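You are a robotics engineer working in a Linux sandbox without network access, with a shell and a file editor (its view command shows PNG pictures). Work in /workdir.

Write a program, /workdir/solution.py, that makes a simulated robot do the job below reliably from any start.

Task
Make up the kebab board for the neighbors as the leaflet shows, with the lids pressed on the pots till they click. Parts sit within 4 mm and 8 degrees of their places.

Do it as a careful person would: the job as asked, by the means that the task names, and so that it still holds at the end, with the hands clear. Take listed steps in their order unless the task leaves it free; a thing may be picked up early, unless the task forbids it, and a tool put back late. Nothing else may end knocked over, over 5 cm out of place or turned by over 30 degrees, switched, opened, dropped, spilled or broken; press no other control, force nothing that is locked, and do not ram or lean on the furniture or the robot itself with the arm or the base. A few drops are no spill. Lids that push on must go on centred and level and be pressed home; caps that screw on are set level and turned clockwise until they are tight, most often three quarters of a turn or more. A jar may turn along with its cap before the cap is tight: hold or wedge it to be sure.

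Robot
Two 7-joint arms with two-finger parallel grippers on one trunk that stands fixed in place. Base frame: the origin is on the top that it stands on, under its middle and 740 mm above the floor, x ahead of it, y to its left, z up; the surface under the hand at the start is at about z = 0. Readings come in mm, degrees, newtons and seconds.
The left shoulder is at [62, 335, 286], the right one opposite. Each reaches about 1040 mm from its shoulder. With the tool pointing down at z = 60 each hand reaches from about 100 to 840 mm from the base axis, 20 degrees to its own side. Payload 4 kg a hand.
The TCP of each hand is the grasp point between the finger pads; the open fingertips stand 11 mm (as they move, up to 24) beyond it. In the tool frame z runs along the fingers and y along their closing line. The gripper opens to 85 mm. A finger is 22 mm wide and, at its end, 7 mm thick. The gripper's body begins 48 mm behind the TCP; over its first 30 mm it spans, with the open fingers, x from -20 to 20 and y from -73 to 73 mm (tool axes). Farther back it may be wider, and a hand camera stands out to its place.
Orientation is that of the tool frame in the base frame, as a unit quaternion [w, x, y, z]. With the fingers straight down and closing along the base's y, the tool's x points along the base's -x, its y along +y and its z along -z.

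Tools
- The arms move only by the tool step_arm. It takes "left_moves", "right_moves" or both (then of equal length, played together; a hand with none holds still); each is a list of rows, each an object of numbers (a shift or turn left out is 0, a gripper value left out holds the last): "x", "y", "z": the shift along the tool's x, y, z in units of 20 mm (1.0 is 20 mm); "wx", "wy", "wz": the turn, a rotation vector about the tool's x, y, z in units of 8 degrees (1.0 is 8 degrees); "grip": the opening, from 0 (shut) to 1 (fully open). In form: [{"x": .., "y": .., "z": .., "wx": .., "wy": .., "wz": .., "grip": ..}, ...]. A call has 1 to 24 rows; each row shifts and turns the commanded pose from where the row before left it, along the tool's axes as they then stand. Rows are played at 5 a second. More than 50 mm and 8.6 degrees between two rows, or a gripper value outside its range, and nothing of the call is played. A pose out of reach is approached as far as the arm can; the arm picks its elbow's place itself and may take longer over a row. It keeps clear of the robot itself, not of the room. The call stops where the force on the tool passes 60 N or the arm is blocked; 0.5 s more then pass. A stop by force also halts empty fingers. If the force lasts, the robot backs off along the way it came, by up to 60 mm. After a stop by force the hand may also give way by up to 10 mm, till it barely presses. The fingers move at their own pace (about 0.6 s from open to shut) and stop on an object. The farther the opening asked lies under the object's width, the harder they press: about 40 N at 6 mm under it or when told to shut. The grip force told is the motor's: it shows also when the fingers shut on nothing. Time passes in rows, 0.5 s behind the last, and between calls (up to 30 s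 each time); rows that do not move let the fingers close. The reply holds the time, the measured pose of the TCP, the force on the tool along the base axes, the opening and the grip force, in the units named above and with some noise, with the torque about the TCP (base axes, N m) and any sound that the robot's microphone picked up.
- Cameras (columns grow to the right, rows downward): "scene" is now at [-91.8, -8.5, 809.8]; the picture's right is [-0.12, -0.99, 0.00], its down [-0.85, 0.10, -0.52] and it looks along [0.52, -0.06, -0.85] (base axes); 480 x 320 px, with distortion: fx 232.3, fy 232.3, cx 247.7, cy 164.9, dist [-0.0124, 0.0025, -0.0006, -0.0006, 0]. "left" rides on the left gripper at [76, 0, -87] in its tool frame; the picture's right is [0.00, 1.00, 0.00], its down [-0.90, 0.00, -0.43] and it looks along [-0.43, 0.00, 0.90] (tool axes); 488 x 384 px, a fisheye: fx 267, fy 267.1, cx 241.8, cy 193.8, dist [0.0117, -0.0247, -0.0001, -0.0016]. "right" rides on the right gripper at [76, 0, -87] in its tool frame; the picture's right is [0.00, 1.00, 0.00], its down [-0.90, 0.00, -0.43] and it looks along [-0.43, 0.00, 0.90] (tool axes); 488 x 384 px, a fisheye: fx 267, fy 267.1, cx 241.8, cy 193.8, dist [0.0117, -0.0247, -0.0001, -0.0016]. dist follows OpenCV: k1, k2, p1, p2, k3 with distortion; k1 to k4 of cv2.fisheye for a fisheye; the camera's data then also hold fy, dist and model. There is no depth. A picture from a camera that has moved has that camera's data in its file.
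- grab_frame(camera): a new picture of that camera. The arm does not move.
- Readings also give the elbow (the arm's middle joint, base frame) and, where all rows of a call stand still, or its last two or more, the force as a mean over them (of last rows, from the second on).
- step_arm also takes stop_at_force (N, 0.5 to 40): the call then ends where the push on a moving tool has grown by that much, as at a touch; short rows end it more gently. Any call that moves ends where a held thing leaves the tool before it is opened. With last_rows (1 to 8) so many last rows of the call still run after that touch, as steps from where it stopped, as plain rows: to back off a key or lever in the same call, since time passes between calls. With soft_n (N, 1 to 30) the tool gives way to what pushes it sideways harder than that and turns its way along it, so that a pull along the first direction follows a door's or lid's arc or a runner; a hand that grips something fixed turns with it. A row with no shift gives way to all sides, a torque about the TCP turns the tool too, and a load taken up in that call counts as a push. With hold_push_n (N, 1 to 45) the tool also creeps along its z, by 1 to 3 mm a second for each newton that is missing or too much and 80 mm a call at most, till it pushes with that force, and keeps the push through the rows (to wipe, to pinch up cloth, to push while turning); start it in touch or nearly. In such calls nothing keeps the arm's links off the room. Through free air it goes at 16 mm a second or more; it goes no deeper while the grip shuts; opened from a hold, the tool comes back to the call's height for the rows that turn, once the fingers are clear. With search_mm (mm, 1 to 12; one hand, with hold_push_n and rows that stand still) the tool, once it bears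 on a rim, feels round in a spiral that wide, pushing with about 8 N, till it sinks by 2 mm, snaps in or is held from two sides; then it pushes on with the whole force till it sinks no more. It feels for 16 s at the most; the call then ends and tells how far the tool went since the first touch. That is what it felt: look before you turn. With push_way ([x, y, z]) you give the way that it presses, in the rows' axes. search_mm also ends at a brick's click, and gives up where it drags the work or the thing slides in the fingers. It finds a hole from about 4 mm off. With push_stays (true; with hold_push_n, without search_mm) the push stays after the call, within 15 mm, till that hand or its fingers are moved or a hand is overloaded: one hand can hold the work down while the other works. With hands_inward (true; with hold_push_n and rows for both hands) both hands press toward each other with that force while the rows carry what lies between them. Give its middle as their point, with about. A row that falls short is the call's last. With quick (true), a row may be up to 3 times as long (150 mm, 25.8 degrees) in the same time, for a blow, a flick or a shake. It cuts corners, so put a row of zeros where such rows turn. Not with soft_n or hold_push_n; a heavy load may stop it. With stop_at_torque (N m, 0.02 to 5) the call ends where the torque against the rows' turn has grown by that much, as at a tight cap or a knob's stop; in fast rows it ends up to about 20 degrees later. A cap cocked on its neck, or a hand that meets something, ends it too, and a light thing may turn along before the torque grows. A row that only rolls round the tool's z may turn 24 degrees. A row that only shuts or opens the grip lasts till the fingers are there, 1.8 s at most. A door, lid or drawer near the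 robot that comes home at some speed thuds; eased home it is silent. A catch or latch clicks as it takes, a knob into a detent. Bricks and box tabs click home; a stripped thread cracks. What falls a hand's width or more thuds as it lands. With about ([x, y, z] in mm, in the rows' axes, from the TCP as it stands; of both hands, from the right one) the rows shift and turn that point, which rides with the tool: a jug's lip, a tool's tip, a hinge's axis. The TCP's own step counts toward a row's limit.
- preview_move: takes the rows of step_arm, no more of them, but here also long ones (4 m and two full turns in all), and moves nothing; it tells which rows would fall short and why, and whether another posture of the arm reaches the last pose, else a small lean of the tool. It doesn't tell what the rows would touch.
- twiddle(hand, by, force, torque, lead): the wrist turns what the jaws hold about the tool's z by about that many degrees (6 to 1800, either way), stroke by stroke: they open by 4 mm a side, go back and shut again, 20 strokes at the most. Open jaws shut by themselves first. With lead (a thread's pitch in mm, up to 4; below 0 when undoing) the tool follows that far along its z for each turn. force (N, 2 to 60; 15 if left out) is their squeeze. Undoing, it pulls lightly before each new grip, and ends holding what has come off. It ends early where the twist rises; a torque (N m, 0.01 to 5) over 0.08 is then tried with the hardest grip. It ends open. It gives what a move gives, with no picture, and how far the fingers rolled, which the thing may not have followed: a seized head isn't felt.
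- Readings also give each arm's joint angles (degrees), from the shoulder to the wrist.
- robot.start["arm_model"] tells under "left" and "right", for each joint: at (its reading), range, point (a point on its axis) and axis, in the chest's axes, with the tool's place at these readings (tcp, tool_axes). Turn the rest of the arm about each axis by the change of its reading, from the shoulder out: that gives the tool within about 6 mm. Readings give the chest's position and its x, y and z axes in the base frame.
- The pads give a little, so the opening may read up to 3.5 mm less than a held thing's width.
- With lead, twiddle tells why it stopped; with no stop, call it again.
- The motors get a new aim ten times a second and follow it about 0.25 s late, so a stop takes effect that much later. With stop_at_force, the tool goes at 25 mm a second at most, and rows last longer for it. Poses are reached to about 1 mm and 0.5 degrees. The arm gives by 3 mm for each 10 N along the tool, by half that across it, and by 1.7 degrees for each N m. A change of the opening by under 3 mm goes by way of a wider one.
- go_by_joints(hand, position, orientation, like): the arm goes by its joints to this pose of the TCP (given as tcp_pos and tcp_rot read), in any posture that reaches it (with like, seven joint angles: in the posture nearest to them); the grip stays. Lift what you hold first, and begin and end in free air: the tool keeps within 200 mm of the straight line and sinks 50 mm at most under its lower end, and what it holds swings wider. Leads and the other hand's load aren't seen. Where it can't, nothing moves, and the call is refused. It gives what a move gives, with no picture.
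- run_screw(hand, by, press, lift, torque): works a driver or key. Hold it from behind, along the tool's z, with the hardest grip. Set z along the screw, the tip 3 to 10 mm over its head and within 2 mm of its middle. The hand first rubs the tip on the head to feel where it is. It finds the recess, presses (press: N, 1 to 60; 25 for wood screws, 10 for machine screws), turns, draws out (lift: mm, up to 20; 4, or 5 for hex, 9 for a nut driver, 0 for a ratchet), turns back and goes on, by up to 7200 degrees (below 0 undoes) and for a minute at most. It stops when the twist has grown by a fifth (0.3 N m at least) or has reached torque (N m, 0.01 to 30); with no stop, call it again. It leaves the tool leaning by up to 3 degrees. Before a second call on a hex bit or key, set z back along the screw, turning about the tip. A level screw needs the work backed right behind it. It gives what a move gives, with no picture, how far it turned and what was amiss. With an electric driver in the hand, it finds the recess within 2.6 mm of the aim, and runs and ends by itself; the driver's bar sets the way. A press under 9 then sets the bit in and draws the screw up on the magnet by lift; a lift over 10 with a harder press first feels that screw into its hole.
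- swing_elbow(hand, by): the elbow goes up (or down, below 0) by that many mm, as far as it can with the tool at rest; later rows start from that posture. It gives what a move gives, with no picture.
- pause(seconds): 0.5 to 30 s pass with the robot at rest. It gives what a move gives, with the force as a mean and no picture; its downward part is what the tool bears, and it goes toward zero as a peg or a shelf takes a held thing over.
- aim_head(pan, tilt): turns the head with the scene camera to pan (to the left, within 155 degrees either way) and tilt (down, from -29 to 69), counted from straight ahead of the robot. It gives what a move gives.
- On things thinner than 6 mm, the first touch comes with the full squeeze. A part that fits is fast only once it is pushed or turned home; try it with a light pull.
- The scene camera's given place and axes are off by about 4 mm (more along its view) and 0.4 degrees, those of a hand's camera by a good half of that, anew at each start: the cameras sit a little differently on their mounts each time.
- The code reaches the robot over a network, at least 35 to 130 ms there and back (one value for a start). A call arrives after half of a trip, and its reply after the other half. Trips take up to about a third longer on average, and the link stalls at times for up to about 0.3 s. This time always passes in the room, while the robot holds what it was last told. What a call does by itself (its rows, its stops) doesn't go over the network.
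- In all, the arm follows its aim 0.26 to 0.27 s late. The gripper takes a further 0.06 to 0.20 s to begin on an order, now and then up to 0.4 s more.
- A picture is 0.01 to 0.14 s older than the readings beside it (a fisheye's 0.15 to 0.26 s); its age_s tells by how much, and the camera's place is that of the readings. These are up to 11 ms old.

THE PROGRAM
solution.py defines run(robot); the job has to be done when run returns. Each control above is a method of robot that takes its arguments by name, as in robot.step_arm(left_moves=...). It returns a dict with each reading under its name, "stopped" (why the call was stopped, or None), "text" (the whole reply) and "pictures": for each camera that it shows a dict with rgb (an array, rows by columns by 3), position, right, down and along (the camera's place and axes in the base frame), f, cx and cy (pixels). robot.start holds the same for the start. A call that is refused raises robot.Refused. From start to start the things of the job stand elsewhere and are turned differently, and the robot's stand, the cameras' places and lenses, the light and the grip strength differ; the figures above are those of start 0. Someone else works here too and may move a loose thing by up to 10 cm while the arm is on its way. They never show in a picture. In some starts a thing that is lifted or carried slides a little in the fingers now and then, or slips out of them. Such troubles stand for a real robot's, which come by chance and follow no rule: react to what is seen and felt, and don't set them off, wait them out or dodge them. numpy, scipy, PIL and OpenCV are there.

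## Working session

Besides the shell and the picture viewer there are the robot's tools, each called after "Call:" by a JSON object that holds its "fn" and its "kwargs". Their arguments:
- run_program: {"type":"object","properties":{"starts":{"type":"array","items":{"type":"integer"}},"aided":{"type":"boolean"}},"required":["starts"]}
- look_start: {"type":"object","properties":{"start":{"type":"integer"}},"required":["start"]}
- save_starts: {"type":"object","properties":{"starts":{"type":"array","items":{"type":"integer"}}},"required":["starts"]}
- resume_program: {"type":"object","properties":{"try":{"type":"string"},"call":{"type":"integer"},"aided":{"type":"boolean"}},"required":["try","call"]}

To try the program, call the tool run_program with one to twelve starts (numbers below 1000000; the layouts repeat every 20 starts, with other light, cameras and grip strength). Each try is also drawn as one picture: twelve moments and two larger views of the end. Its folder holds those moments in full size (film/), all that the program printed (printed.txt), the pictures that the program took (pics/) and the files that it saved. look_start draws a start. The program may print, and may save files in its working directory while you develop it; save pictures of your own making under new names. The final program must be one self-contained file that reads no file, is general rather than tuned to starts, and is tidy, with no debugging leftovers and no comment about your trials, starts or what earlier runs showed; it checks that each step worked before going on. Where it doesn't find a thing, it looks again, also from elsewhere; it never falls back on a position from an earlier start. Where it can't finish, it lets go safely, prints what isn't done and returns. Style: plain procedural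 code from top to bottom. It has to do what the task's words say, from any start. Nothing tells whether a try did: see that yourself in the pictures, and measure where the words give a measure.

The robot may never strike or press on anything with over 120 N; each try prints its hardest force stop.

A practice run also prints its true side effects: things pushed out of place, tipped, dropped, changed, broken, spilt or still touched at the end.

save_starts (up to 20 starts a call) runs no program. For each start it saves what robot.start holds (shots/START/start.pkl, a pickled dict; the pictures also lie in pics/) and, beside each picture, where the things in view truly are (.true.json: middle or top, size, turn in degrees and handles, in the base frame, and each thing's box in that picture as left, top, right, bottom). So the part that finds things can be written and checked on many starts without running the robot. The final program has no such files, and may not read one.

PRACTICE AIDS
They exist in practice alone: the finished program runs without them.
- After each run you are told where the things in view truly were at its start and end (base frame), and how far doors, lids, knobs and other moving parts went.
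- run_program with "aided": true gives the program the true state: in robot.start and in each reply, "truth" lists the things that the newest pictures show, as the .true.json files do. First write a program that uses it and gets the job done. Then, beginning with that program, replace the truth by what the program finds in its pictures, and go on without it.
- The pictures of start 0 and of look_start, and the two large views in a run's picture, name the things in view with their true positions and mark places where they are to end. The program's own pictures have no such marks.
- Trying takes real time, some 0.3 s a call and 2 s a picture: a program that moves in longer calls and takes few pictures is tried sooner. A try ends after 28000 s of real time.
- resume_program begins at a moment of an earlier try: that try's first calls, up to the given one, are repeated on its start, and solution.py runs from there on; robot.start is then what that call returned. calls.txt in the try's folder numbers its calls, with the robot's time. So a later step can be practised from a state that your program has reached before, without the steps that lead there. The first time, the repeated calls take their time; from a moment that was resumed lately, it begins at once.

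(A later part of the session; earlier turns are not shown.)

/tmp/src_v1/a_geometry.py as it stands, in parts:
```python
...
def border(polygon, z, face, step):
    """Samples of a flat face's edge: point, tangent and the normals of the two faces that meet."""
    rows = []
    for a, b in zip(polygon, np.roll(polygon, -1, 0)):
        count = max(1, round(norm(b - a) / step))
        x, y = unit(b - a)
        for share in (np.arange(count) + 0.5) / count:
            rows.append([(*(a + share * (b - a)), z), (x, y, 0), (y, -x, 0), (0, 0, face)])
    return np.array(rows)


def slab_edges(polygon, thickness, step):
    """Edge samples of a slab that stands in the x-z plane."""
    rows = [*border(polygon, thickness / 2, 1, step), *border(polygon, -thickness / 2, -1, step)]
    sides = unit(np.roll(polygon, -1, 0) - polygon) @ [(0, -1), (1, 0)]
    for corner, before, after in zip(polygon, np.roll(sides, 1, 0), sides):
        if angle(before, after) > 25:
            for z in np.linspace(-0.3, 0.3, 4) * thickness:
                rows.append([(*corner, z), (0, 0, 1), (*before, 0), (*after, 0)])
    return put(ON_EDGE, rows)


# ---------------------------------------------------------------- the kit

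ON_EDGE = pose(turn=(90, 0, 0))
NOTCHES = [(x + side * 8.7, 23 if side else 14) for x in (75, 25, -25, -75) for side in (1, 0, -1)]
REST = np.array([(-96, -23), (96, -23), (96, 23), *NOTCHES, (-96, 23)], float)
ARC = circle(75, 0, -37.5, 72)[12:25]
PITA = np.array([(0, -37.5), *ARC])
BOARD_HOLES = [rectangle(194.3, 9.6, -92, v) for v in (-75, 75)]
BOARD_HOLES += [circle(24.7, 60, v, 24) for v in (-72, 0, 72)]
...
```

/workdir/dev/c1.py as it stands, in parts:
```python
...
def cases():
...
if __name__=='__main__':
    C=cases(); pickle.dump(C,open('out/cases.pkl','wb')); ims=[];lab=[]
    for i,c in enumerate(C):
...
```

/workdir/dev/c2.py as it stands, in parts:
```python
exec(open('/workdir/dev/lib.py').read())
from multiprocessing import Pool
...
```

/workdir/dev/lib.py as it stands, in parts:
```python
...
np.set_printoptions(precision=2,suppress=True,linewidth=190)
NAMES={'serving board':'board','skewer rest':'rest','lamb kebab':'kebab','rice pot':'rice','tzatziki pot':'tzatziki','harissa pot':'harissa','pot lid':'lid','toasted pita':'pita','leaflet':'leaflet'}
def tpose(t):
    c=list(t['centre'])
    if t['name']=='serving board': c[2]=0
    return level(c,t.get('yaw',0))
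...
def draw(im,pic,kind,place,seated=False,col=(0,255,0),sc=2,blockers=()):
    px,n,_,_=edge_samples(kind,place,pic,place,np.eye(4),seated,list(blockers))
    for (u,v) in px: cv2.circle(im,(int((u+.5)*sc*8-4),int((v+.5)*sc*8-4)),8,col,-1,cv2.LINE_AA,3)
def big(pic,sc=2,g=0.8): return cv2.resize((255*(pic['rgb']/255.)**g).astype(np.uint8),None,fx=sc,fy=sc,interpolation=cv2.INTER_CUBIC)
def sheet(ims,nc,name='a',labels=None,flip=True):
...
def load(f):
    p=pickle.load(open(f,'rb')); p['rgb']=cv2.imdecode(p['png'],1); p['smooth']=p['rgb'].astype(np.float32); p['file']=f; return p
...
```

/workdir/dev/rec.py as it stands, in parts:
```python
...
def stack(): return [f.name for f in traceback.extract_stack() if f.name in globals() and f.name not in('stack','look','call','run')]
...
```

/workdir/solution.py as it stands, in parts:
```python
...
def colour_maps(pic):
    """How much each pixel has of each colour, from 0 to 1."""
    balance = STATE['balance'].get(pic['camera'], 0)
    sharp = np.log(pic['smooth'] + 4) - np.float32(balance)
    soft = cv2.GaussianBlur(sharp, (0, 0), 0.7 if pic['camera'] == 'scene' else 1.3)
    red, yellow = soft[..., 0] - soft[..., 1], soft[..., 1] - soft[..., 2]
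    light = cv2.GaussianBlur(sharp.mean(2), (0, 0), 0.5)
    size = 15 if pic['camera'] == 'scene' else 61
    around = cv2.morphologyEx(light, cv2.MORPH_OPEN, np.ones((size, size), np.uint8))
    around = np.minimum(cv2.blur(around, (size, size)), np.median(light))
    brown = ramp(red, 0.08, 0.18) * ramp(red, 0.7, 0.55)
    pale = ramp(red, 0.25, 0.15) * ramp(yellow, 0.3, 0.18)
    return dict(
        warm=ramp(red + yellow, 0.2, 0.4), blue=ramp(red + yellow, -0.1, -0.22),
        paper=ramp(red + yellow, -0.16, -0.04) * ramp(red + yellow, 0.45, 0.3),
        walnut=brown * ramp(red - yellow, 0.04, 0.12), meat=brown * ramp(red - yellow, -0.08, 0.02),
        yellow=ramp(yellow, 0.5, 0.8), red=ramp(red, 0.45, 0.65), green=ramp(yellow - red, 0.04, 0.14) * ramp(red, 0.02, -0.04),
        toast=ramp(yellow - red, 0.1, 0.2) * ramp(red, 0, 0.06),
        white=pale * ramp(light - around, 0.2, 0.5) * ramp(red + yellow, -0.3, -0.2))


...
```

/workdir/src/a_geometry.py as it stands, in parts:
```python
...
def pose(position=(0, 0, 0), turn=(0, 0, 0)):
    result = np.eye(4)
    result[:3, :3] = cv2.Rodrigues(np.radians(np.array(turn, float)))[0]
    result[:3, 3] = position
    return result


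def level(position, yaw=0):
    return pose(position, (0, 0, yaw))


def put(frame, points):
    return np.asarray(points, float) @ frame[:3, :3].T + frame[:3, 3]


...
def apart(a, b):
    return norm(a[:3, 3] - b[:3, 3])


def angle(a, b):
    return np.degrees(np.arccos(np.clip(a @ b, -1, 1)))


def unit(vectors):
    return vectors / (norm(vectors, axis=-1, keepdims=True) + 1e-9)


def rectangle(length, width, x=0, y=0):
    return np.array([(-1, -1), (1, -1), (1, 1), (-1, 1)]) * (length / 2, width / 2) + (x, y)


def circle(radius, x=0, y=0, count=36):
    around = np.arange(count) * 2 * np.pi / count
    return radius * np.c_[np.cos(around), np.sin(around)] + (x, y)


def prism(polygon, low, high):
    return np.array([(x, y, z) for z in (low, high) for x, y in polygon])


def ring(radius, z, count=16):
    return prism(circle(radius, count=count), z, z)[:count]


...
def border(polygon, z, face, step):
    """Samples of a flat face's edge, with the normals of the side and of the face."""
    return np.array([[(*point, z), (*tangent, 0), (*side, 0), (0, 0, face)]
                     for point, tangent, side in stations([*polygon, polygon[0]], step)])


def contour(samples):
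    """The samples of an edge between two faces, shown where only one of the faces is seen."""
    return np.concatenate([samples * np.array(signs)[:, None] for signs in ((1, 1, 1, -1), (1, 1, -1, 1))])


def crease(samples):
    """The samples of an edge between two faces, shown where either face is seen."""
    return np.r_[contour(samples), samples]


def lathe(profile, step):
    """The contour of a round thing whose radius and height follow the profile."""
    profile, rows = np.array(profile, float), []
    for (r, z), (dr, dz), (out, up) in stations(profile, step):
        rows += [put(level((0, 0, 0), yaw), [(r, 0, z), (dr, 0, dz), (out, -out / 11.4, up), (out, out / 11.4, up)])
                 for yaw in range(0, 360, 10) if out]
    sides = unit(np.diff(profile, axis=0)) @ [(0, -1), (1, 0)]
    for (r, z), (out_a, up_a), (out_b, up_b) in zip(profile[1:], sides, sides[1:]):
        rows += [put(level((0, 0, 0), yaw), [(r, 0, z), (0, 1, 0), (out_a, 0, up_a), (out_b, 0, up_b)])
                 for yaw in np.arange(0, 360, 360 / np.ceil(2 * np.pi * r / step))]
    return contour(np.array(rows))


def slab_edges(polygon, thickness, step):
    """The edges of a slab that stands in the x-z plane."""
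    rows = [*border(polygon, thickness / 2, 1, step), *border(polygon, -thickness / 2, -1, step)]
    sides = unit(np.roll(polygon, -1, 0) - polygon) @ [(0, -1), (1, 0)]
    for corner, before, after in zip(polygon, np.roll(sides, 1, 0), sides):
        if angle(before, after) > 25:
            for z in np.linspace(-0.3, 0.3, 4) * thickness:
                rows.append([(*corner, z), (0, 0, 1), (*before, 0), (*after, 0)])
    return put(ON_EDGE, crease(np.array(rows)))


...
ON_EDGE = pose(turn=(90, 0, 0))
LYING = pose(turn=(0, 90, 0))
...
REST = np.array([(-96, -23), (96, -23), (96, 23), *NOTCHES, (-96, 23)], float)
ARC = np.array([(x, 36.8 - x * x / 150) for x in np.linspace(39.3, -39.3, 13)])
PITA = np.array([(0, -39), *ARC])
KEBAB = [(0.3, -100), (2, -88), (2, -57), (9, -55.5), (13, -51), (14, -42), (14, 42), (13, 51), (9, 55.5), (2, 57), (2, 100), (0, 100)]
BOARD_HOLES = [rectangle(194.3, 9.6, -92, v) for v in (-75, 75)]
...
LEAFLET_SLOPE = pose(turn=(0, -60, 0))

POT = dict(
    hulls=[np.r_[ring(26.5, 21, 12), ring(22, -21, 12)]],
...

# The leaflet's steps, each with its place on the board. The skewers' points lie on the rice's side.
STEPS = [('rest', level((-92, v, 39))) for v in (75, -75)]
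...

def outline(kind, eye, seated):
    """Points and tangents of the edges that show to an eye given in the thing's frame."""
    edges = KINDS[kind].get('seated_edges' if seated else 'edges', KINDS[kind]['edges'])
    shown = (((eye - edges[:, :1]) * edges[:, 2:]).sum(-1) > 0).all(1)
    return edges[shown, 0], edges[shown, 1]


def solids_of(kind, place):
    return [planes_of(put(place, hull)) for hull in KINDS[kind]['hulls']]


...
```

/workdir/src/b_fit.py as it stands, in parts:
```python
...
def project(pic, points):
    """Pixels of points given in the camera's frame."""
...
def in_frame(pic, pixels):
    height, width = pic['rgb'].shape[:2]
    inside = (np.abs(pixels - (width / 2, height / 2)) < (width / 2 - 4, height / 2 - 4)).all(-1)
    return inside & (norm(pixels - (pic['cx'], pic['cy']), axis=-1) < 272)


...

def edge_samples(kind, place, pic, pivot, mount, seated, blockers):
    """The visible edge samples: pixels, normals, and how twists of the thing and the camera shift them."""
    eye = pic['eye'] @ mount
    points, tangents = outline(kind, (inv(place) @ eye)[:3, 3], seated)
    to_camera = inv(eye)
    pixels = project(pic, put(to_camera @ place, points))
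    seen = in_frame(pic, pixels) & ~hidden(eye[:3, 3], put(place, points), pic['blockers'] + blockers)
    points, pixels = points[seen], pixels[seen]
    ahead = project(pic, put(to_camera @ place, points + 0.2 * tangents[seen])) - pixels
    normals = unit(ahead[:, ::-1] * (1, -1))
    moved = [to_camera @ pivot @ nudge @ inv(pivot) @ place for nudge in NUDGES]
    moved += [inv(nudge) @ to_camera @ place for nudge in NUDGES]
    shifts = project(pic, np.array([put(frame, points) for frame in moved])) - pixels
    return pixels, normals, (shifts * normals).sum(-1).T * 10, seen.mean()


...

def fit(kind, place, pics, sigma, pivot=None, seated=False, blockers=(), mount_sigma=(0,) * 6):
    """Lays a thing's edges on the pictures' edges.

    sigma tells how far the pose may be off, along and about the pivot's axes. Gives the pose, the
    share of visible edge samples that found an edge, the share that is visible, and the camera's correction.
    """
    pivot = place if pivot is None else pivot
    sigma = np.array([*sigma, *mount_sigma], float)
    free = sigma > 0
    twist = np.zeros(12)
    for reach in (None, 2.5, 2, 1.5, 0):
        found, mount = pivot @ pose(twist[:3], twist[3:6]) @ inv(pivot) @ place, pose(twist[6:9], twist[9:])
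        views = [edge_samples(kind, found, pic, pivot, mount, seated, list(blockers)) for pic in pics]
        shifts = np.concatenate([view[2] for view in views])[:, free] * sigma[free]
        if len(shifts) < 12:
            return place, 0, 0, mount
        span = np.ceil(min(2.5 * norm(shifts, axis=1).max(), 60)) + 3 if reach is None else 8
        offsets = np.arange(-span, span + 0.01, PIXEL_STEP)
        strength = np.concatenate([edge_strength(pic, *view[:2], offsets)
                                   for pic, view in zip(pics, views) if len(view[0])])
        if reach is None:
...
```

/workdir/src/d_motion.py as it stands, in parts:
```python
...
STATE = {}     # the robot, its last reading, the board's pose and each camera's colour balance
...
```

View /workdir/out/a.png

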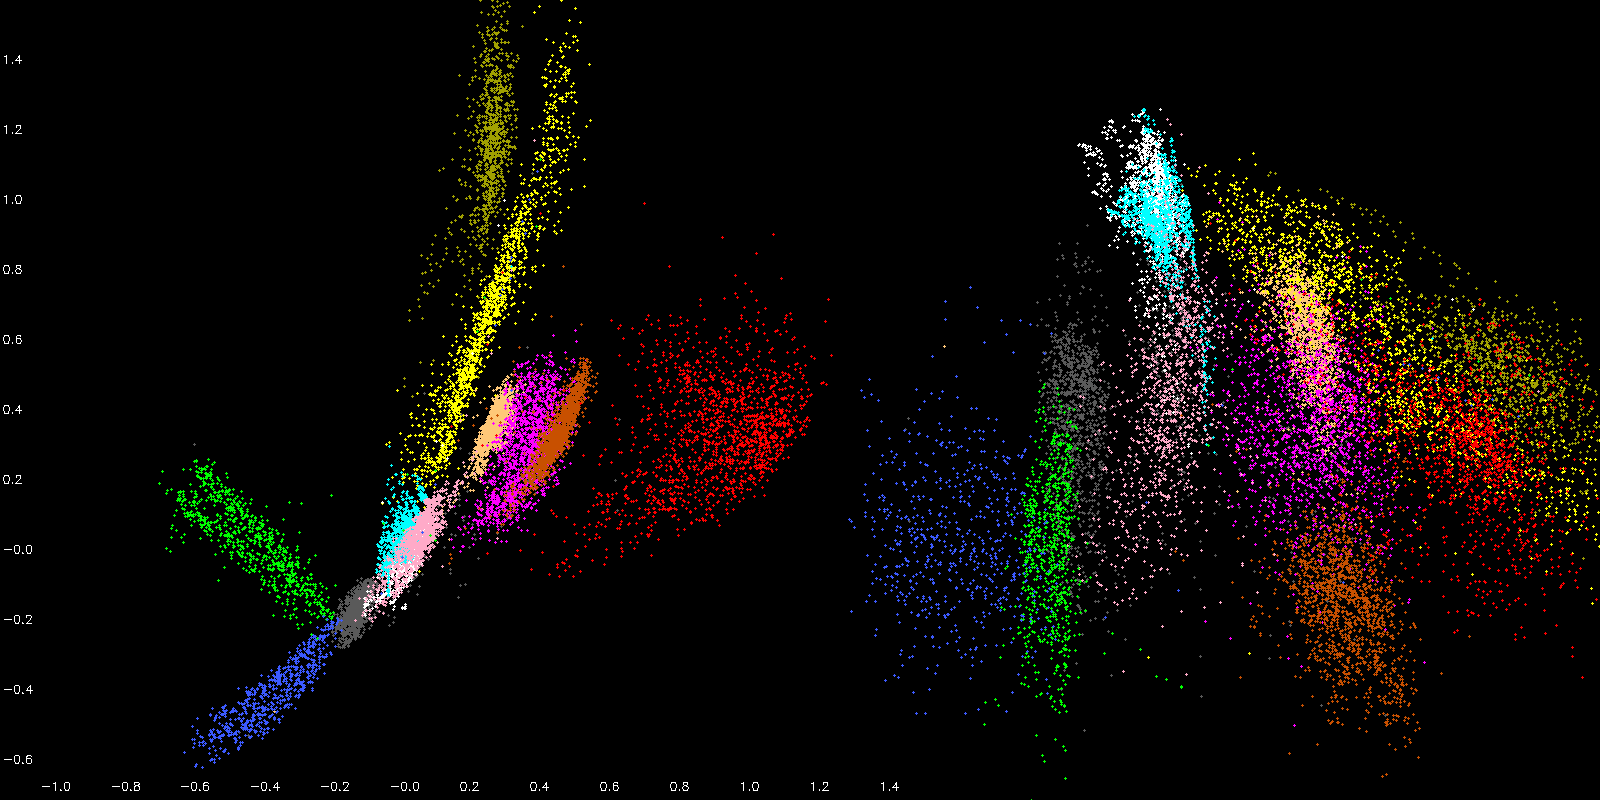

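```bash
cd /workdir && python3 - <<'EOF'
s=open('src/a_geometry.py').read()
a=s.index('def contour('); b=s.index('def lathe(')
s=s[:a]+'''def contour(samples):
    """The samples of an edge between two faces, to show where only one of the faces is seen."""
    return np.r_[samples, samples[:, (0, 1, 3, 2)]] * np.array((1, 1, 1, -1))[:, None]


def crease(samples):
    """The samples of an edge between two faces, to show where either face is seen."""
    return np.r_[contour(samples), samples]


'''+s[b:]
s=s.replace('''    """The contour of a round thing whose radius and height follow the profile."""''','''    """The edges of a round thing whose radius and height follow the profile."""''')
s=s.replace("    return contour(np.array(rows))\n","    return np.array(rows)\n")
s=s.replace("def slab_edges(","def slab(").replace("    return put(ON_EDGE, crease(np.array(rows)))\n",'''    return put(ON_EDGE, rows)


def skin(corners, count=200):
    """Points spread over the corners' convex hull, each with its normal."""
    hull, random = ConvexHull(corners), np.random.default_rng(0)
    faces = corners[hull.simplices]
    areas = np.cumsum(norm(np.cross(faces[:, 1] - faces[:, 0], faces[:, 2] - faces[:, 0]), axis=1))
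    chosen = np.searchsorted(areas, (np.arange(count) + 0.5) / count * areas[-1])
    return np.stack([(random.dirichlet((1, 1, 1), count)[..., None] * faces[chosen]).sum(1), hull.equations[chosen, :3]], 1)
''')
a=s.index('POT = dict('); b=s.index("# The leaflet's steps")
s=s[:a]+'''POT_HULL = np.r_[ring(26.5, 21, 12), ring(21.5, -21, 12)]
POT_SIDES = lathe([(0, -21), (21.2, -21), (26.5, 20.8), (0, 20.8)], 4.5)
LID_SIDES = lathe([(0, -5), (29.5, -5), (29.5, 5), (0, 5)], 5)
BOARD_SIDES = np.r_[border(rectangle(400, 220), 28, 1, 12), border(rectangle(400, 220), 0, -1, 12)]

# For each kind: convex hulls, the edges of its sides, further edges, its colours, the turns about its upright in which
# it looks the same, its height when it waits, and how high a stand then hides it.
POT = dict(
    hulls=[POT_HULL], sides=POT_SIDES,
    marks=np.r_[border(circle(21.2), -21, -1, 5), border(circle(23.8), 21, 1, 5), border(circle(23.3)[::-1], 19, 1, 5)],
    spins=range(0, 360, 15), height=21, stand=0, width=52.2, opening=70, tip=0.5, depth=9)
KINDS = {
    'rest': dict(
        hulls=[prism(rectangle(192, 8), -23, 23)], sides=slab(REST, 8, 7), marks=slab(REST, 8, 7), colours=['walnut'],
        spins=(0, 180), height=31, stand=20, width=8, opening=28, tip=-1, depth=12),
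    'kebab': dict(
        hulls=[put(LYING, np.r_[prism(circle(14.5, count=8), -48, 48), prism(circle(9, count=8), -56, 56)]), prism(rectangle(200, 4), -2, 2)],
        sides=put(LYING, lathe(KEBAB, 5)), marks=np.zeros((0, 4, 3)), colours=['meat'],
        spins=(0,), height=16, stand=0, width=29, opening=42, tip=-10.5, depth=9),
    'rice': dict(POT, colours=['blue', 'yellow']),
    'tzatziki': dict(POT, colours=['green', 'white']),
    'harissa': dict(POT, colours=['pale', 'red']),
    'lid': dict(
        hulls=[prism(circle(29.4, count=12), -5, 5)], sides=LID_SIDES,
        marks=np.r_[border(circle(23.9), 5, 1, 5), border(circle(23.9)[::-1], 5, 1, 5),
                    border(circle(27)[::-1], 3, -1, 5), border(circle(27.5), -5, -1, 5)], colours=['pale', 'white'],
        spins=range(0, 360, 15), height=5, stand=0, width=58.7, opening=75, tip=-2.2, depth=7),
    'pita': dict(
        hulls=[put(ON_EDGE, prism([PITA[0], *ARC[::3]], -4.5, 4.5))], sides=slab(PITA, 7, 5), marks=slab(PITA, 7, 5), colours=['toast'],
        spins=(0, 180), height=47, stand=28, width=9, opening=30, tip=9, depth=18),
    'board': dict(
        hulls=[prism(rectangle(400, 220), 0, 28)], sides=BOARD_SIDES,
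        marks=np.concatenate([BOARD_SIDES] + [crease(border(hole[::-1], 28, 1, 9)) for hole in BOARD_HOLES]), colours=['warm'],
        spins=(0,), height=0, stand=0),
    'leaflet': dict(
        hulls=[np.array([(x, y, z) for y in (-210, 210) for x, z in ((0, 0), (153, 265), (240, 0))])],
        sides=put(LEAFLET_SLOPE, border(rectangle(306, 420, 153), 0, 1, 12)),
        marks=put(LEAFLET_SLOPE, border(rectangle(306, 420, 153), 0, 1, 12)), colours=['paper'],
        spins=(0,), height=0, stand=0),
}
for spec in KINDS.values():
    spec.update(contour=contour(spec['sides']), skin=skin(spec['hulls'][0]))
    spec['edges'] = np.r_[spec['contour'], spec['marks']]
KINDS['lid']['skin'] = np.array([(point, (0, 0, side)) for side, radius in ((1, 26.7), (-1, 28)) for point in ring(radius, 5 * side, 24)])

'''+s[b:]
a=s.index('def outline('); b=s.index('def solids_of')
s=s[:a]+s[b:]
open('src/a_geometry.py','w').write(s)

s=open('src/b_fit.py').read()
s=s.replace('''def edge_samples(kind, place, pic, pivot, mount, seated, blockers):''','''def edge_samples(kind, place, pic, pivot, mount, floor, blockers):''')
s=s.replace('''    points, tangents = outline(kind, (inv(place) @ eye)[:3, 3], seated)
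''','''    edges = KINDS[kind]['edges']
    shown = ((((inv(place) @ eye)[:3, 3] - edges[:, :1]) * edges[:, 2:]).sum(-1) > 0).all(1)
    points, tangents = edges[shown & (put(place, edges[:, 0])[:, 2] > floor), :2].swapaxes(0, 1)
''')
s=s.replace("pivot=None, seated=False, blockers","pivot=None, floor=-99, blockers").replace("pivot, mount, seated, list","pivot, mount, floor, list")
s=s.replace("(shifts * normals).sum(-1).T * 10, seen.mean()","(shifts * normals).sum(-1).T * 10, seen.sum() / max(len(seen), 1)")
open('src/b_fit.py','w').write(s)
EOF
cat > src/c_find.py <<'EOF'


# ---------------------------------------------------------------- finding things in pictures

BOARD_COLOUR = np.log([1.34, 1.03, 0.725])


def ramp(values, low, high):
    return np.clip((values - low) / (high - low), 0, 1)


def colour_maps(pic):
    """How much each pixel has of each colour, from 0 to 1."""
    logs = np.log(pic['smooth'] + 4) - np.float32(STATE['balance'].get(pic['camera'], 0))
    soft = cv2.GaussianBlur(logs, (0, 0), 0.6 if pic['camera'] == 'scene' else 1.3)
    red, yellow = soft[..., 0] - soft[..., 1], soft[..., 1] - soft[..., 2]
    warmth, rust = red + yellow, red - 0.45 * yellow
    light = cv2.GaussianBlur(logs.mean(2), (0, 0), 0.5)
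    size = 15 if pic['camera'] == 'scene' else 61
    around = np.minimum(cv2.blur(cv2.morphologyEx(light, cv2.MORPH_OPEN, np.ones((size, size))), (size, size)), np.median(light))
    plain = ramp(np.abs(rust), 0.16, 0.1) * ramp(warmth, 0.42, 0.3)
    return dict(
        warm=ramp(warmth, 0.2, 0.4), table=ramp(warmth, -0.1, -0.22), paper=ramp(warmth, -0.16, -0.04) * ramp(warmth, 0.45, 0.3),
        walnut=ramp(rust, 0.14, 0.21) * ramp(rust, 0.55, 0.45) * ramp(light - around, 0.9, 0.5),
        meat=ramp(rust, 0.1, 0.17) * ramp(rust, 0.45, 0.35),
        toast=ramp(rust, 0.08, 0.03) * ramp(yellow, 0.05, 0.22) * ramp(red, -0.04, 0.02),
        yellow=ramp(yellow, 0.45, 0.7) * ramp(rust, -0.02, -0.1), red=ramp(rust, 0.33, 0.48),
        green=ramp(yellow - red, 0.08, 0.22) * ramp(red, 0, -0.1), blue=ramp(warmth, -0.38, -0.52),
        pale=plain * ramp(warmth, -0.22, -0.1) * ramp(light - around, -0.5, -0.1),
        white=plain * ramp(warmth, -0.3, -0.2) * ramp(light - around, 0.2, 0.5))


def maps_of(pic):
    if 'maps' not in pic:
        pic['maps'] = colour_maps(pic)
    return pic['maps']


def lookup(pic, image, points):
    """The image's values at points given in the camera's frame, and which of them it shows."""
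    pixels = project(pic, points)
    columns, rows = np.moveaxis((pixels + 0.5).astype(int), -1, 0)
    return image[rows.clip(0, image.shape[0] - 1), columns.clip(0, image.shape[1] - 1)], in_frame(pic, pixels)


def shadow(pic, things):
    """The part of the picture that these things cover."""
    mask = np.zeros(pic['rgb'].shape[:2], np.uint8)
    for thing in things:
        spec = KINDS[thing['kind']]
        points = put(inv(pic['eye']) @ thing['pose'], np.r_[spec['skin'][:, 0], spec['hulls'][0]])
        if points[:, 2].min() > 5:
            cv2.fillConvexPoly(mask, cv2.convexHull(project(pic, points).round().astype(np.int32)), 1)
    return cv2.dilate(mask, np.ones((3, 3)))


def paint_of(pic, kind, known):
    """The picture as layers: the kind's side colour, its top colour, and where no known thing is."""
    colours, free = KINDS[kind]['colours'], 1 - shadow(pic, known)
    return np.dstack([maps_of(pic)[colours[0]], maps_of(pic)[colours[-1]], free])


def likeness(pic, paint, kind, places, floor=-99):
    """How well the colours inside and just outside its contour suit a thing at each pose, from 0 to 1."""
    spec, count = KINDS[kind], len(places)
    to_camera = (inv(pic['eye']) @ places).astype(np.float32)
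    turns, shifts = to_camera[:, :3, :3], to_camera[:, :3, 3]
    eyes = -np.einsum('pji,pj->pi', turns, shifts)

    def facing(points, normals):
        above = places[:, 2, :3] @ points.T + places[:, 2, 3:] > floor
        return (eyes @ normals.T - (points * normals).sum(1)) * above

    def colours(pairs, points):
        values, shown = lookup(pic, paint, np.einsum('pij,pj->pi', turns[pairs], points.astype(np.float32)) + shifts[pairs])
        return values[:, :2], values[:, 2] * shown

    points, normals = spec['skin'].swapaxes(0, 1)
    weights = facing(points, normals) / norm(eyes, axis=1, keepdims=True)
    pairs, rows = np.nonzero(weights > 0.05)
    values, free = colours(pairs, points[rows])
    share = np.where(normals[rows, 2] > 0.9, values[:, 1], values[:, 0])
    weights = weights[pairs, rows]
    inside = np.bincount(pairs, weights * share * free, count) / (np.bincount(pairs, weights * (0.4 + 0.6 * free), count) + 1e-6)

    points, _, first, second = spec['contour'][::max(1, len(spec['contour']) // 500)].swapaxes(0, 1)
    pairs, rows = np.nonzero((facing(points, first) > 0) & (facing(points, second) > 0))
    sight, outward = points[rows] - eyes[pairs], (first - second)[rows]
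    reach = 2 + 1.5 * norm(sight, axis=1, keepdims=True) / pic['f']
    values, free = colours(pairs, points[rows] + reach * unit(np.cross(np.cross(sight, outward), sight)))
    return inside * (1 - 0.8 * np.bincount(pairs, values.max(1) * free, count) / (np.bincount(pairs, minlength=count) + 1e-6))


def poses(positions, turns):
    result = np.tile(np.eye(4), (len(positions), 1, 1))
    result[:, :3, :3], result[:, :3, 3] = turns.as_matrix(), positions
    return result


def bottoms(kind, places):
    return (places[:, 2, :3] @ np.concatenate(KINDS[kind]['hulls']).T).min(1) + places[:, 2, 3]


def guesses(pic, paint, kind, fallen, centre, reach, random):
    """Random poses that put some point of the thing on its colour: as it waits, or in any attitude."""
    spec, eye, count = KINDS[kind], pic['eye'][:3, 3], 4000 if fallen else 1500
    spots = np.c_[centre[:2] + random.uniform(-reach, reach, (60000, 2)), np.full(60000, 20)]
    spots = spots[(spots[:, 0] > -80) & (spots[:, 0] < STATE['wall'] + 20)]
    values, shown = lookup(pic, paint, put(inv(pic['eye']), spots))
    weights = values[:, 1 - fallen:2].max(1) ** 2 * values[:, 2] * shown
    if weights.sum() < 1:
        return np.zeros((0, 4, 4))
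    spots = random.choice(spots, count, p=weights / weights.sum(dtype=float))
    turns = Rotation.from_rotvec(random.uniform(0, 2 * np.pi, (count, 1)) * (0, 0, 1))
    if fallen:
        turns = turns * Rotation.from_euler('xy', random.uniform(-1, 1, (count, 2)) ** (1, 3) * (np.pi, 0.5))
    places = poses(np.zeros((count, 3)), turns)
    heights = random.choice((0, 0, 8, 28), count) - bottoms(kind, places) if fallen else spec['height']
    anchors = turns.apply(random.choice(spec['skin'][:, 0], count))
    places[:, :3, 3] = eye + (spots - eye) * ((anchors[:, 2] + heights - eye[2]) / (20 - eye[2]))[:, None] - anchors
    return places


def candidates(pics, kind, known, fallen, centre, reach, count):
    """The poses near the centre whose colours suit the pictures best, each with its likeness."""
    spec, random = KINDS[kind], np.random.default_rng(0)
    paints = [paint_of(pic, kind, known) for pic in pics]
    places = np.concatenate([guesses(pic, paint, kind, fallen, centre, reach, random) for pic, paint in zip(pics, paints)])
    size = norm(spec['hulls'][0], axis=1).max()
    floor = -99 if fallen else spec['stand'] - 1
    for spread, kept in ((8, 10), (6, 8), (5, 6), (4, 4), (3, 3), (2, 2), (1.5, 2), (0, 1)):
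        scores = sum(likeness(pic, paint, kind, places, floor) for pic, paint in zip(pics, paints)) / len(pics)
        marks = (places @ np.c_[np.eye(3) * size / 2, np.zeros(3)].T.T.tolist().__class__([[0]]) if False else places[:, :3, 3])
        best = distinct(kind, places, scores, kept * count, 8 + spread)
        places, scores = places[best], scores[best]
        if not spread or not len(places):
            return list(zip(scores, places))
        places = np.repeat(places, 25, 0)
        nudges = random.normal(size=(len(places), 6)) * spread * (1, 1, fallen, fallen, fallen, 1) * (np.arange(len(places)) % 25 > 0)[:, None]
        turns = Rotation.from_matrix(places[:, :3, :3]) * Rotation.from_rotvec(nudges[:, 3:] / (min(size, 25), size, size))
        places = poses(places[:, :3, 3] + nudges[:, :3], turns)
        if fallen:
            lows = bottoms(kind, places)
            places[:, 2, 3] += lows.clip(0, 60) - lows


def distinct(kind, places, scores, count, gap):
    """The indices of the best poses that differ from each other."""
    axis = 0 if kind == 'kebab' else 2
    size = norm(KINDS[kind]['hulls'][0], axis=1).max()
    ends = places[:, :3, 0] * size / 2 * (len(KINDS[kind]['spins']) < 3)
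    tops = places[:, :3, 2] * 15 * (kind != 'kebab')
    scores, found = scores.copy(), []
    while len(found) < count and len(scores) and scores.max() > 0.12:
        best = scores.argmax()
        found.append(best)
        turned = np.minimum(norm(ends - ends[best], axis=1), norm(ends + ends[best], axis=1)) + norm(tops - tops[best], axis=1)
        scores[norm(places[:, :3, 3] - places[best, :3, 3], axis=1) + turned < gap] = 0
    return np.array(found, int)
EOF
sed -i '/marks = (places @ np.c_/d; /^    axis = 0 if kind/d' src/c_find.py
cat > dev/f2.py <<'EOF'
exec(open('/workdir/dev/lib.py').read())
from multiprocessing import Pool
cv2.setNumThreads(1)
C=pickle.load(open('out/cases.pkl','rb'))
def known_of(ps,c):
    T={(t['name'],tuple(t['centre'])):t for p in ps for t in p['truth'] if t['name'] in NAMES and t['name'] not in('serving board','leaflet')}.values()
    return [dict(kind=NAMES[t['name']],pose=tpose(t)) for t in T if norm(t['centre']-c['c'])>3 and (t['tilt']<8 or t['name']=='lamb kebab')]
def one(i):
    c=C[i]; ps=[load(f) for f in c['views']]; k=c['kind']; STATE.update(balance=ps[0]['white'],wall=750); t0=time.time()
    known=known_of(ps,c); R=[]
    for s,P in candidates(ps,k,known,True,c['c']+(15,-10,0),70,8):
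        for Q in ([P,P@level((0,0,0),180)] if k=='kebab' else [P,P@pose(turn=(180,0,0))] if k in('lid','rest') else [P]):
            F,e,v,_=fit(k,Q,ps,(3,3,3,8,3 if k in('rest','kebab') else 6,3 if k in('rest','kebab') else 6))
            l=np.mean([likeness(p,paint_of(p,k,known),k,F[None])[0] for p in ps]); R.append((e*(l+.5),e,l,s,F))
    R.sort(key=lambda r:-r[0])
    if not R: print(i,k,'none'); return None
    _,e,l,s,F=R[0]; tilt=angle(F[:3,2],np.array([0,0,1.])); err=norm(F[:3,3]-c['c'])
    bad=err>3.5 or (k!='kebab' and abs(tilt-c['tilt'])>6)
    oth=[r for r in R if apart(r[4],F)>6 or k!='kebab' and angle(r[4][:3,2],F[:3,2])>20]
    print('%2d %-8s n%d err %.1f tilt %3.0f/%3d e %.2f l %.2f  next e %.2f l %.2f t%.0f %s'%(i,k,len(ps),err,tilt,c['tilt'],e,l,*(oth[0][1:3] if oth else (0,0)),time.time()-t0,'BAD' if bad else ''),flush=True)
    return i,F,bad
ids=[i for i,c in enumerate(C) if c['views'] and (len(sys.argv)<2 or c['kind'] in sys.argv[1].split(',') or str(i) in sys.argv[1].split(','))]
with Pool(2) as P: R=P.map(one,sorted(ids,key=lambda i:C[i]['kind']),1)
ims=[];lab=[]
for r in R:
    if r and r[2]:
        i,F,_=r
        for f in C[i]['views'][:2]:
            p=load(f); sc=1 if C[i]['kind'] in('rest','kebab') else 1.6; im=big(p,sc); draw(im,p,C[i]['kind'],F,-99,sc=sc); u,v=(project(p,put(inv(p['eye']),C[i]['c']))+.5)*sc
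            ims.append(cv2.getRectSubPix(im,(270,270),(u,v))); lab.append(str(i))
if ims: sheet(ims[:24],6,labels=lab)
EOF
python3 dev/f2.py 2>&1 | tail -75
```

```text
38 harissa  n3 err 1.3 tilt   0/  0 e 0.75 l 0.81  next e 0.00 l 0.00 t13 
29 harissa  n3 err 1.1 tilt 179/180 e 0.67 l 0.93  next e 0.38 l 0.78 t13 
55 harissa  n3 err 0.7 tilt   1/  0 e 0.69 l 0.57  next e 0.44 l 0.59 t12 
63 harissa  n3 err 0.9 tilt   1/  0 e 0.73 l 0.78  next e 0.36 l 0.54 t12 
10 kebab    n3 err 1.7 tilt  33/  0 e 0.65 l 0.96  next e 0.00 l 0.00 t12 
 1 kebab    n3 err 0.5 tilt  91/ 34 e 0.66 l 0.92  next e 0.53 l 0.85 t12 
28 kebab    n3 err 1.4 tilt 132/  0 e 0.67 l 0.91  next e 0.54 l 0.78 t12 
19 kebab    n3 err 1.7 tilt 165/ 78 e 0.65 l 0.96  next e 0.00 l 0.00 t12 
45 kebab    n3 err 2.6 tilt 109/109 e 0.60 l 0.88  next e 0.53 l 0.77 t12 
37 kebab    n3 err 0.4 tilt 106/ 34 e 0.58 l 0.86  next e 0.53 l 0.86 t12 
54 kebab    n3 err 3.5 tilt 171/ 34 e 0.55 l 0.87  next e 0.44 l 0.90 t12 BAD
62 kebab    n3 err 0.6 tilt 161/ 34 e 0.68 l 0.93  next e 0.59 l 0.76 t12 
 3 lid      n3 err 0.6 tilt   0/  0 e 0.90 l 1.00  next e 0.63 l 1.00 t8 
 7 lid      n3 err 0.7 tilt   0/  0 e 0.88 l 1.00  next e 0.63 l 1.00 t8 
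16 lid      n1 err 6.2 tilt 176/180 e 0.70 l 0.97  next e 0.55 l 0.79 t2 BAD
12 lid      n3 err 0.9 tilt   7/  7 e 0.74 l 0.96  next e 0.53 l 0.61 t8 
21 lid      n3 err 0.7 tilt 179/180 e 0.72 l 0.97  next e 0.59 l 0.78 t7 
25 lid      n3 err 0.8 tilt   0/  0 e 0.82 l 0.99  next e 0.75 l 0.79 t8 
30 lid      n3 err 0.9 tilt   0/  0 e 0.86 l 0.86  next e 0.61 l 0.85 t8 
34 lid      n3 err 0.9 tilt   0/  0 e 0.89 l 0.91  next e 0.62 l 0.90 t7 
39 lid      n3 err 0.6 tilt   0/  0 e 0.83 l 1.00  next e 0.67 l 1.00 t8 
47 lid      n3 err 0.5 tilt 179/180 e 0.66 l 0.91  next e 0.46 l 0.74 t8 
51 lid      n3 err 1.1 tilt 179/180 e 0.64 l 0.92  next e 0.53 l 0.46 t8 
56 lid      n3 err 0.5 tilt  12/ 12 e 0.79 l 0.78  next e 0.57 l 0.74 t8 
64 lid      n3 err 0.4 tilt   0/  0 e 0.87 l 0.93  next e 0.63 l 0.93 t8 
 4 pita     n3 err 1.2 tilt  55/ 57 e 0.64 l 0.92  next e 0.55 l 0.88 t8 
 6 pita     n3 err 1.9 tilt  55/ 57 e 0.62 l 0.76  next e 0.55 l 0.77 t9 
13 pita     n3 err 1.9 tilt  54/ 57 e 0.64 l 0.72  next e 0.55 l 0.72 t8 
15 pita     n3 err 3.2 tilt 103/100 e 0.56 l 0.79  next e 0.53 l 0.79 t8 
22 pita     n3 err 1.5 tilt  77/ 77 e 0.63 l 0.88  next e 0.57 l 0.83 t9 
24 pita     n3 err 67.6 tilt  79/ 90 e 0.66 l 0.78  next e 0.56 l 0.87 t8 BAD
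31 pita     n3 err 2.7 tilt  87/ 90 e 0.61 l 0.84  next e 0.50 l 0.79 t9 
33 pita     n3 err 1.9 tilt  91/ 90 e 0.61 l 0.86  next e 0.65 l 0.74 t9 
40 pita     n3 err 1.1 tilt 101/ 99 e 0.57 l 0.88  next e 0.57 l 0.78 t9 
42 pita     n3 err 15.5 tilt 173/ 57 e 0.58 l 0.63  next e 0.51 l 0.60 t9 BAD
48 pita     n3 err 2.1 tilt  65/ 65 e 0.59 l 0.90  next e 0.50 l 0.82 t9 
50 pita     n3 err 3.9 tilt  92/ 90 e 0.55 l 0.91  next e 0.49 l 0.85 t9 BAD
57 pita     n3 err 13.9 tilt 172/ 57 e 0.50 l 0.66  next e 0.50 l 0.65 t10 BAD
59 pita     n3 err 2.6 tilt  88/ 90 e 0.59 l 0.85  next e 0.47 l 0.83 t9 
65 pita     n3 err 1.4 tilt 103/101 e 0.63 l 0.88  next e 0.56 l 0.78 t9 
67 pita     n3 err 14.1 tilt  70/137 e 0.63 l 0.80  next e 0.62 l 0.81 t10 BAD
 0 rest     n3 err 0.3 tilt  90/ 90 e 0.74 l 0.80  next e 0.58 l 0.77 t16 
 5 rest     n3 err 0.5 tilt  89/ 90 e 0.72 l 0.60  next e 0.58 l 0.59 t17 
 9 rest     n3 err 1.0 tilt  91/ 92 e 0.67 l 0.69  next e 0.49 l 0.64 t17 
14 rest     n3 err 0.5 tilt  93/ 90 e 0.66 l 0.62  next e 0.58 l 0.61 t17 
18 rest     n3 err 0.5 tilt  41/ 42 e 0.71 l 0.72  next e 0.59 l 0.71 t17 
23 rest     n3 err 0.9 tilt  55/ 55 e 0.74 l 0.71  next e 0.56 l 0.65 t17 
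27 rest     n3 err 0.4 tilt  89/ 90 e 0.76 l 0.88  next e 0.59 l 0.78 t16 
32 rest     n3 err 123.9 tilt  90/ 90 e 0.81 l 0.75  next e 0.56 l 0.69 t16 BAD
36 rest     n3 err 0.7 tilt   0/  0 e 0.71 l 0.80  next e 0.66 l 0.83 t17 
41 rest     n3 err 0.5 tilt 112/110 e 0.56 l 0.64  next e 0.41 l 0.63 t15 
44 rest     n3 err 0.2 tilt   0/  0 e 0.67 l 0.74  next e 0.62 l 0.73 t17 
49 rest     n3 err 2.4 tilt  90/ 82 e 0.63 l 0.85  next e 0.46 l 0.78 t17 BAD
53 rest     n3 err 0.5 tilt  89/ 90 e 0.74 l 0.90  next e 0.57 l 0.79 t15 
58 rest     n3 err 0.8 tilt  70/ 70 e 0.70 l 0.89  next e 0.56 l 0.81 t17 
61 rest     n3 err 0.8 tilt  72/ 73 e 0.69 l 0.73  next e 0.56 l 0.63 t17 
66 rest     n3 err 0.7 tilt 179/180 e 0.75 l 0.89  next e 0.53 l 0.79 t16 
 8 rice     n3 err 0.3 tilt  83/ 83 e 0.71 l 0.68  next e 0.38 l 0.53 t13 
11 rice     n3 err 0.7 tilt 179/180 e 0.68 l 0.95  next e 0.42 l 0.79 t12 
35 rice     n2 err 1.1 tilt 179/180 e 0.77 l 0.94  next e 0.42 l 0.79 t7 
26 rice     n3 err 0.2 tilt 179/180 e 0.73 l 0.92  next e 0.38 l 0.72 t13 
43 rice     n3 err 0.9 tilt   0/  0 e 0.73 l 0.71  next e 0.54 l 0.58 t13 
52 rice     n3 err 0.6 tilt   0/  0 e 0.75 l 0.73  next e 0.39 l 0.53 t12 
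60 rice     n3 err 0.6 tilt  82/ 83 e 0.65 l 0.80  next e 0.40 l 0.63 t13 
68 rice     n3 err 1.0 tilt   0/  0 e 0.77 l 0.78  next e 0.00 l 0.00 t12 
17 tzatziki n3 err 1.0 tilt  82/ 83 e 0.59 l 0.83  next e 0.38 l 0.68 t12 
20 tzatziki n3 err 1.0 tilt  82/ 83 e 0.66 l 0.83  next e 0.42 l 0.60 t12 
46 tzatziki n3 err 0.8 tilt 179/180 e 0.69 l 0.93  next e 0.36 l 0.73 t8 
```

View /workdir/out/a.png

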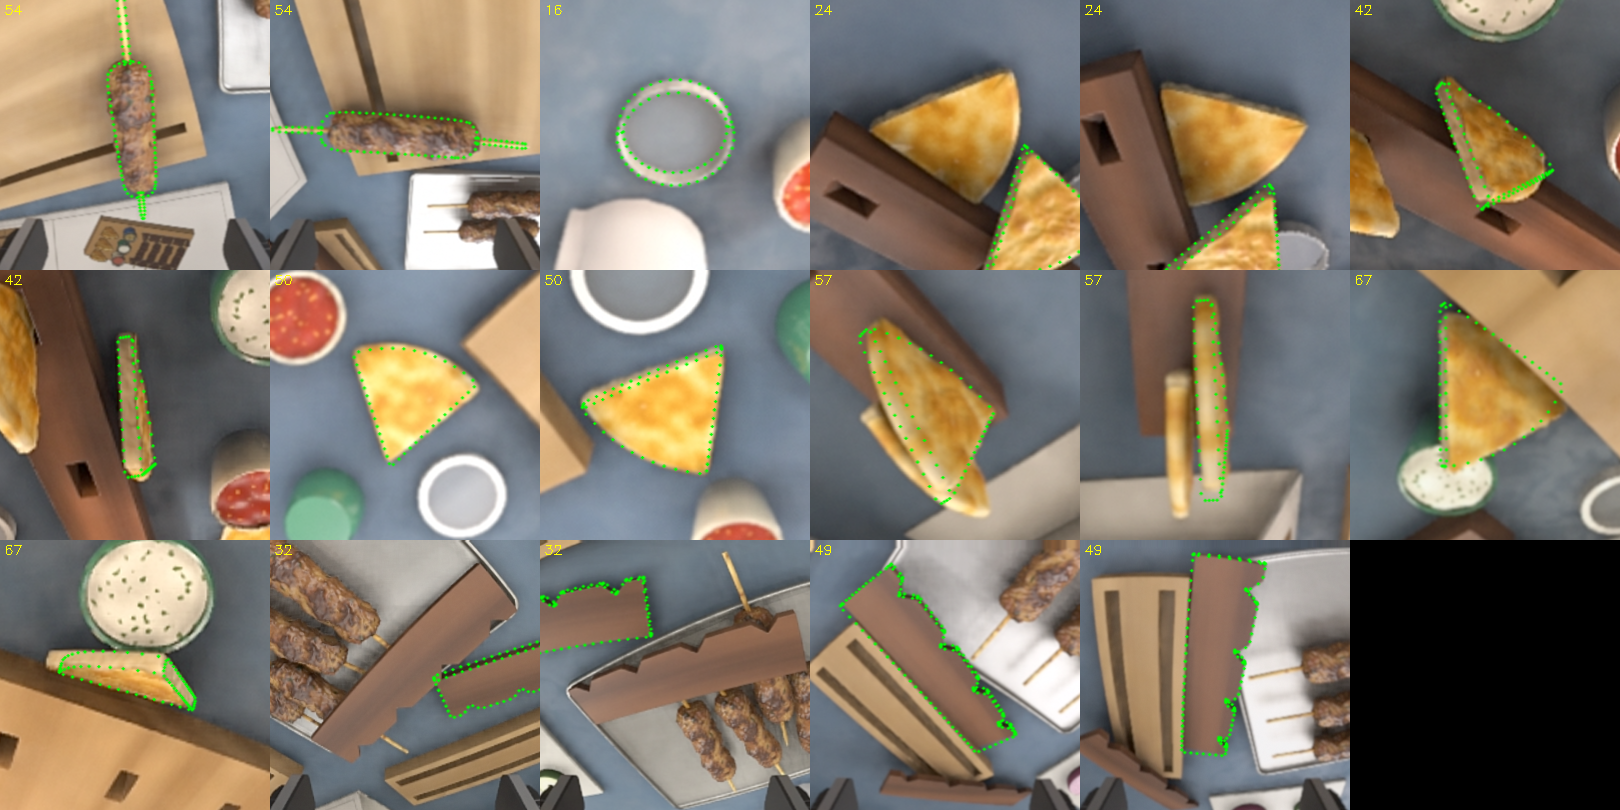

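```bash
cd /workdir && cat > dev/k2.py <<'EOF'
exec(open('/workdir/dev/lib.py').read())
cv2.setNumThreads(1)
C=pickle.load(open('out/cases.pkl','rb')); k=sys.argv[1]
exec(open('dev/f2.py').read().split('def one')[0].split("C=pickle")[1].split('\n',1)[1])
D=[]
for i in {'pita':(4,6,13,15,22,31,33,40,48,50,59,65),'kebab':(10,1,28,19,45,37,54,62)}[k]:
    c=C[i]; ps=[load(f) for f in c['views']]; STATE.update(balance=ps[0]['white'],wall=750)
    R=[fit(k,Q,ps,(3,3,3,8,5,5)) for s,P in candidates(ps,k,known_of(ps,c),True,c['c'],50,4) for Q in ([P,P@level((0,0,0),180)] if k=='kebab' else [P])]
    F=max(R,key=lambda r:r[1]-.02*norm(r[0][:3,3]-c['c']))[0]; F[:3,3]=c['c']; D.append((ps,F,(.3,.3,.3,1,1,1),-99))
for f in sorted(glob.glob('runs/013_*/p*.pkl')):
    p=pickle.load(open(f,'rb'))
    if p['stack'][-1]=='pick' and STEPS[p['step']][0]==k and p['step']%2:
        ts=[t for t in p['truth'] if NAMES.get(t['name'])==k]
        if ts: D.append(([load(f)],tpose(min(ts,key=lambda t:norm(t['centre']-p['tool'][:3,3]))),(.3,.3,.3,0,0,.3),KINDS[k]['stand']))
D=D[:40]
global_best=best_twist
best_twist=lambda s,o,sh:np.zeros(sh.shape[1])
def model(x):
    if k=='pita':
        tip,hw,cz,top,th,bl=x; arc=[(u*hw,top-(top-cz)*u*u) for u in np.linspace(1,-1,13)]
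        sl=slab(np.array([(0,tip),(hw-bl*.2,cz-bl),*arc,(-hw+bl*.2,cz-bl)]),th,5); KINDS[k]['edges']=crease(sl)
    else:
        r,h,rc,hc,rs,tip=x
        KINDS[k]['edges']=contour(put(LYING,lathe([(0.3,-100),(rs,-100+tip),(rs,-h-1),(rc,-h),(r-1,-hc),(r,-42),(r,42),(r-1,hc),(rc,h),(rs,h+1),(rs,100),(0,100)],5)))
    return np.mean([fit(k,F,ps,sg,floor=fl)[1] for ps,F,sg,fl in D])
x=np.array({'pita':[-39,39.3,26.5,36.8,7,1.],'kebab':[14,55.5,9,51,2,12.]}[k]); b=model(x); print(x,b)
for st in (1,.5):
  for rep in range(2):
    for i in range(len(x)):
        for sg in (1,-1):
            y=x.copy(); y[i]+=sg*st*(.3 if (k,i)==('kebab',4) else 1); s=model(y)
            if s>b: x,b=y,s; break
    print(x,b,flush=True)
EOF
(python3 dev/k2.py pita > out/k_p.txt 2>&1 &) ; python3 dev/k2.py kebab; sleep 20; cat out/k_p.txt
```

```text
[14.  55.5  9.  51.   2.  12. ] 0.6271199430245641
[15.  54.5  8.  50.   1.7 13. ] 0.6846755796447861
[15.  54.5  7.  49.   1.7 13. ] 0.692733409218118
[15.   55.    7.   49.    1.85 12.5 ] 0.6966826922876455
[15.   55.    7.   49.    1.85 12.5 ] 0.6966826922876455
[-39.   39.3  26.5  36.8   7.    1. ] 0.5672382823231629
[-40.   40.3  25.5  37.8   8.    2. ] 0.7222518723198184
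[-39.   40.3  25.5  37.8   8.    3. ] 0.7253890942298071
[-38.5  40.8  26.   37.8   8.    3. ] 0.731680011088794
[-38.5  40.8  26.   37.8   8.    3. ] 0.731680011088794
```

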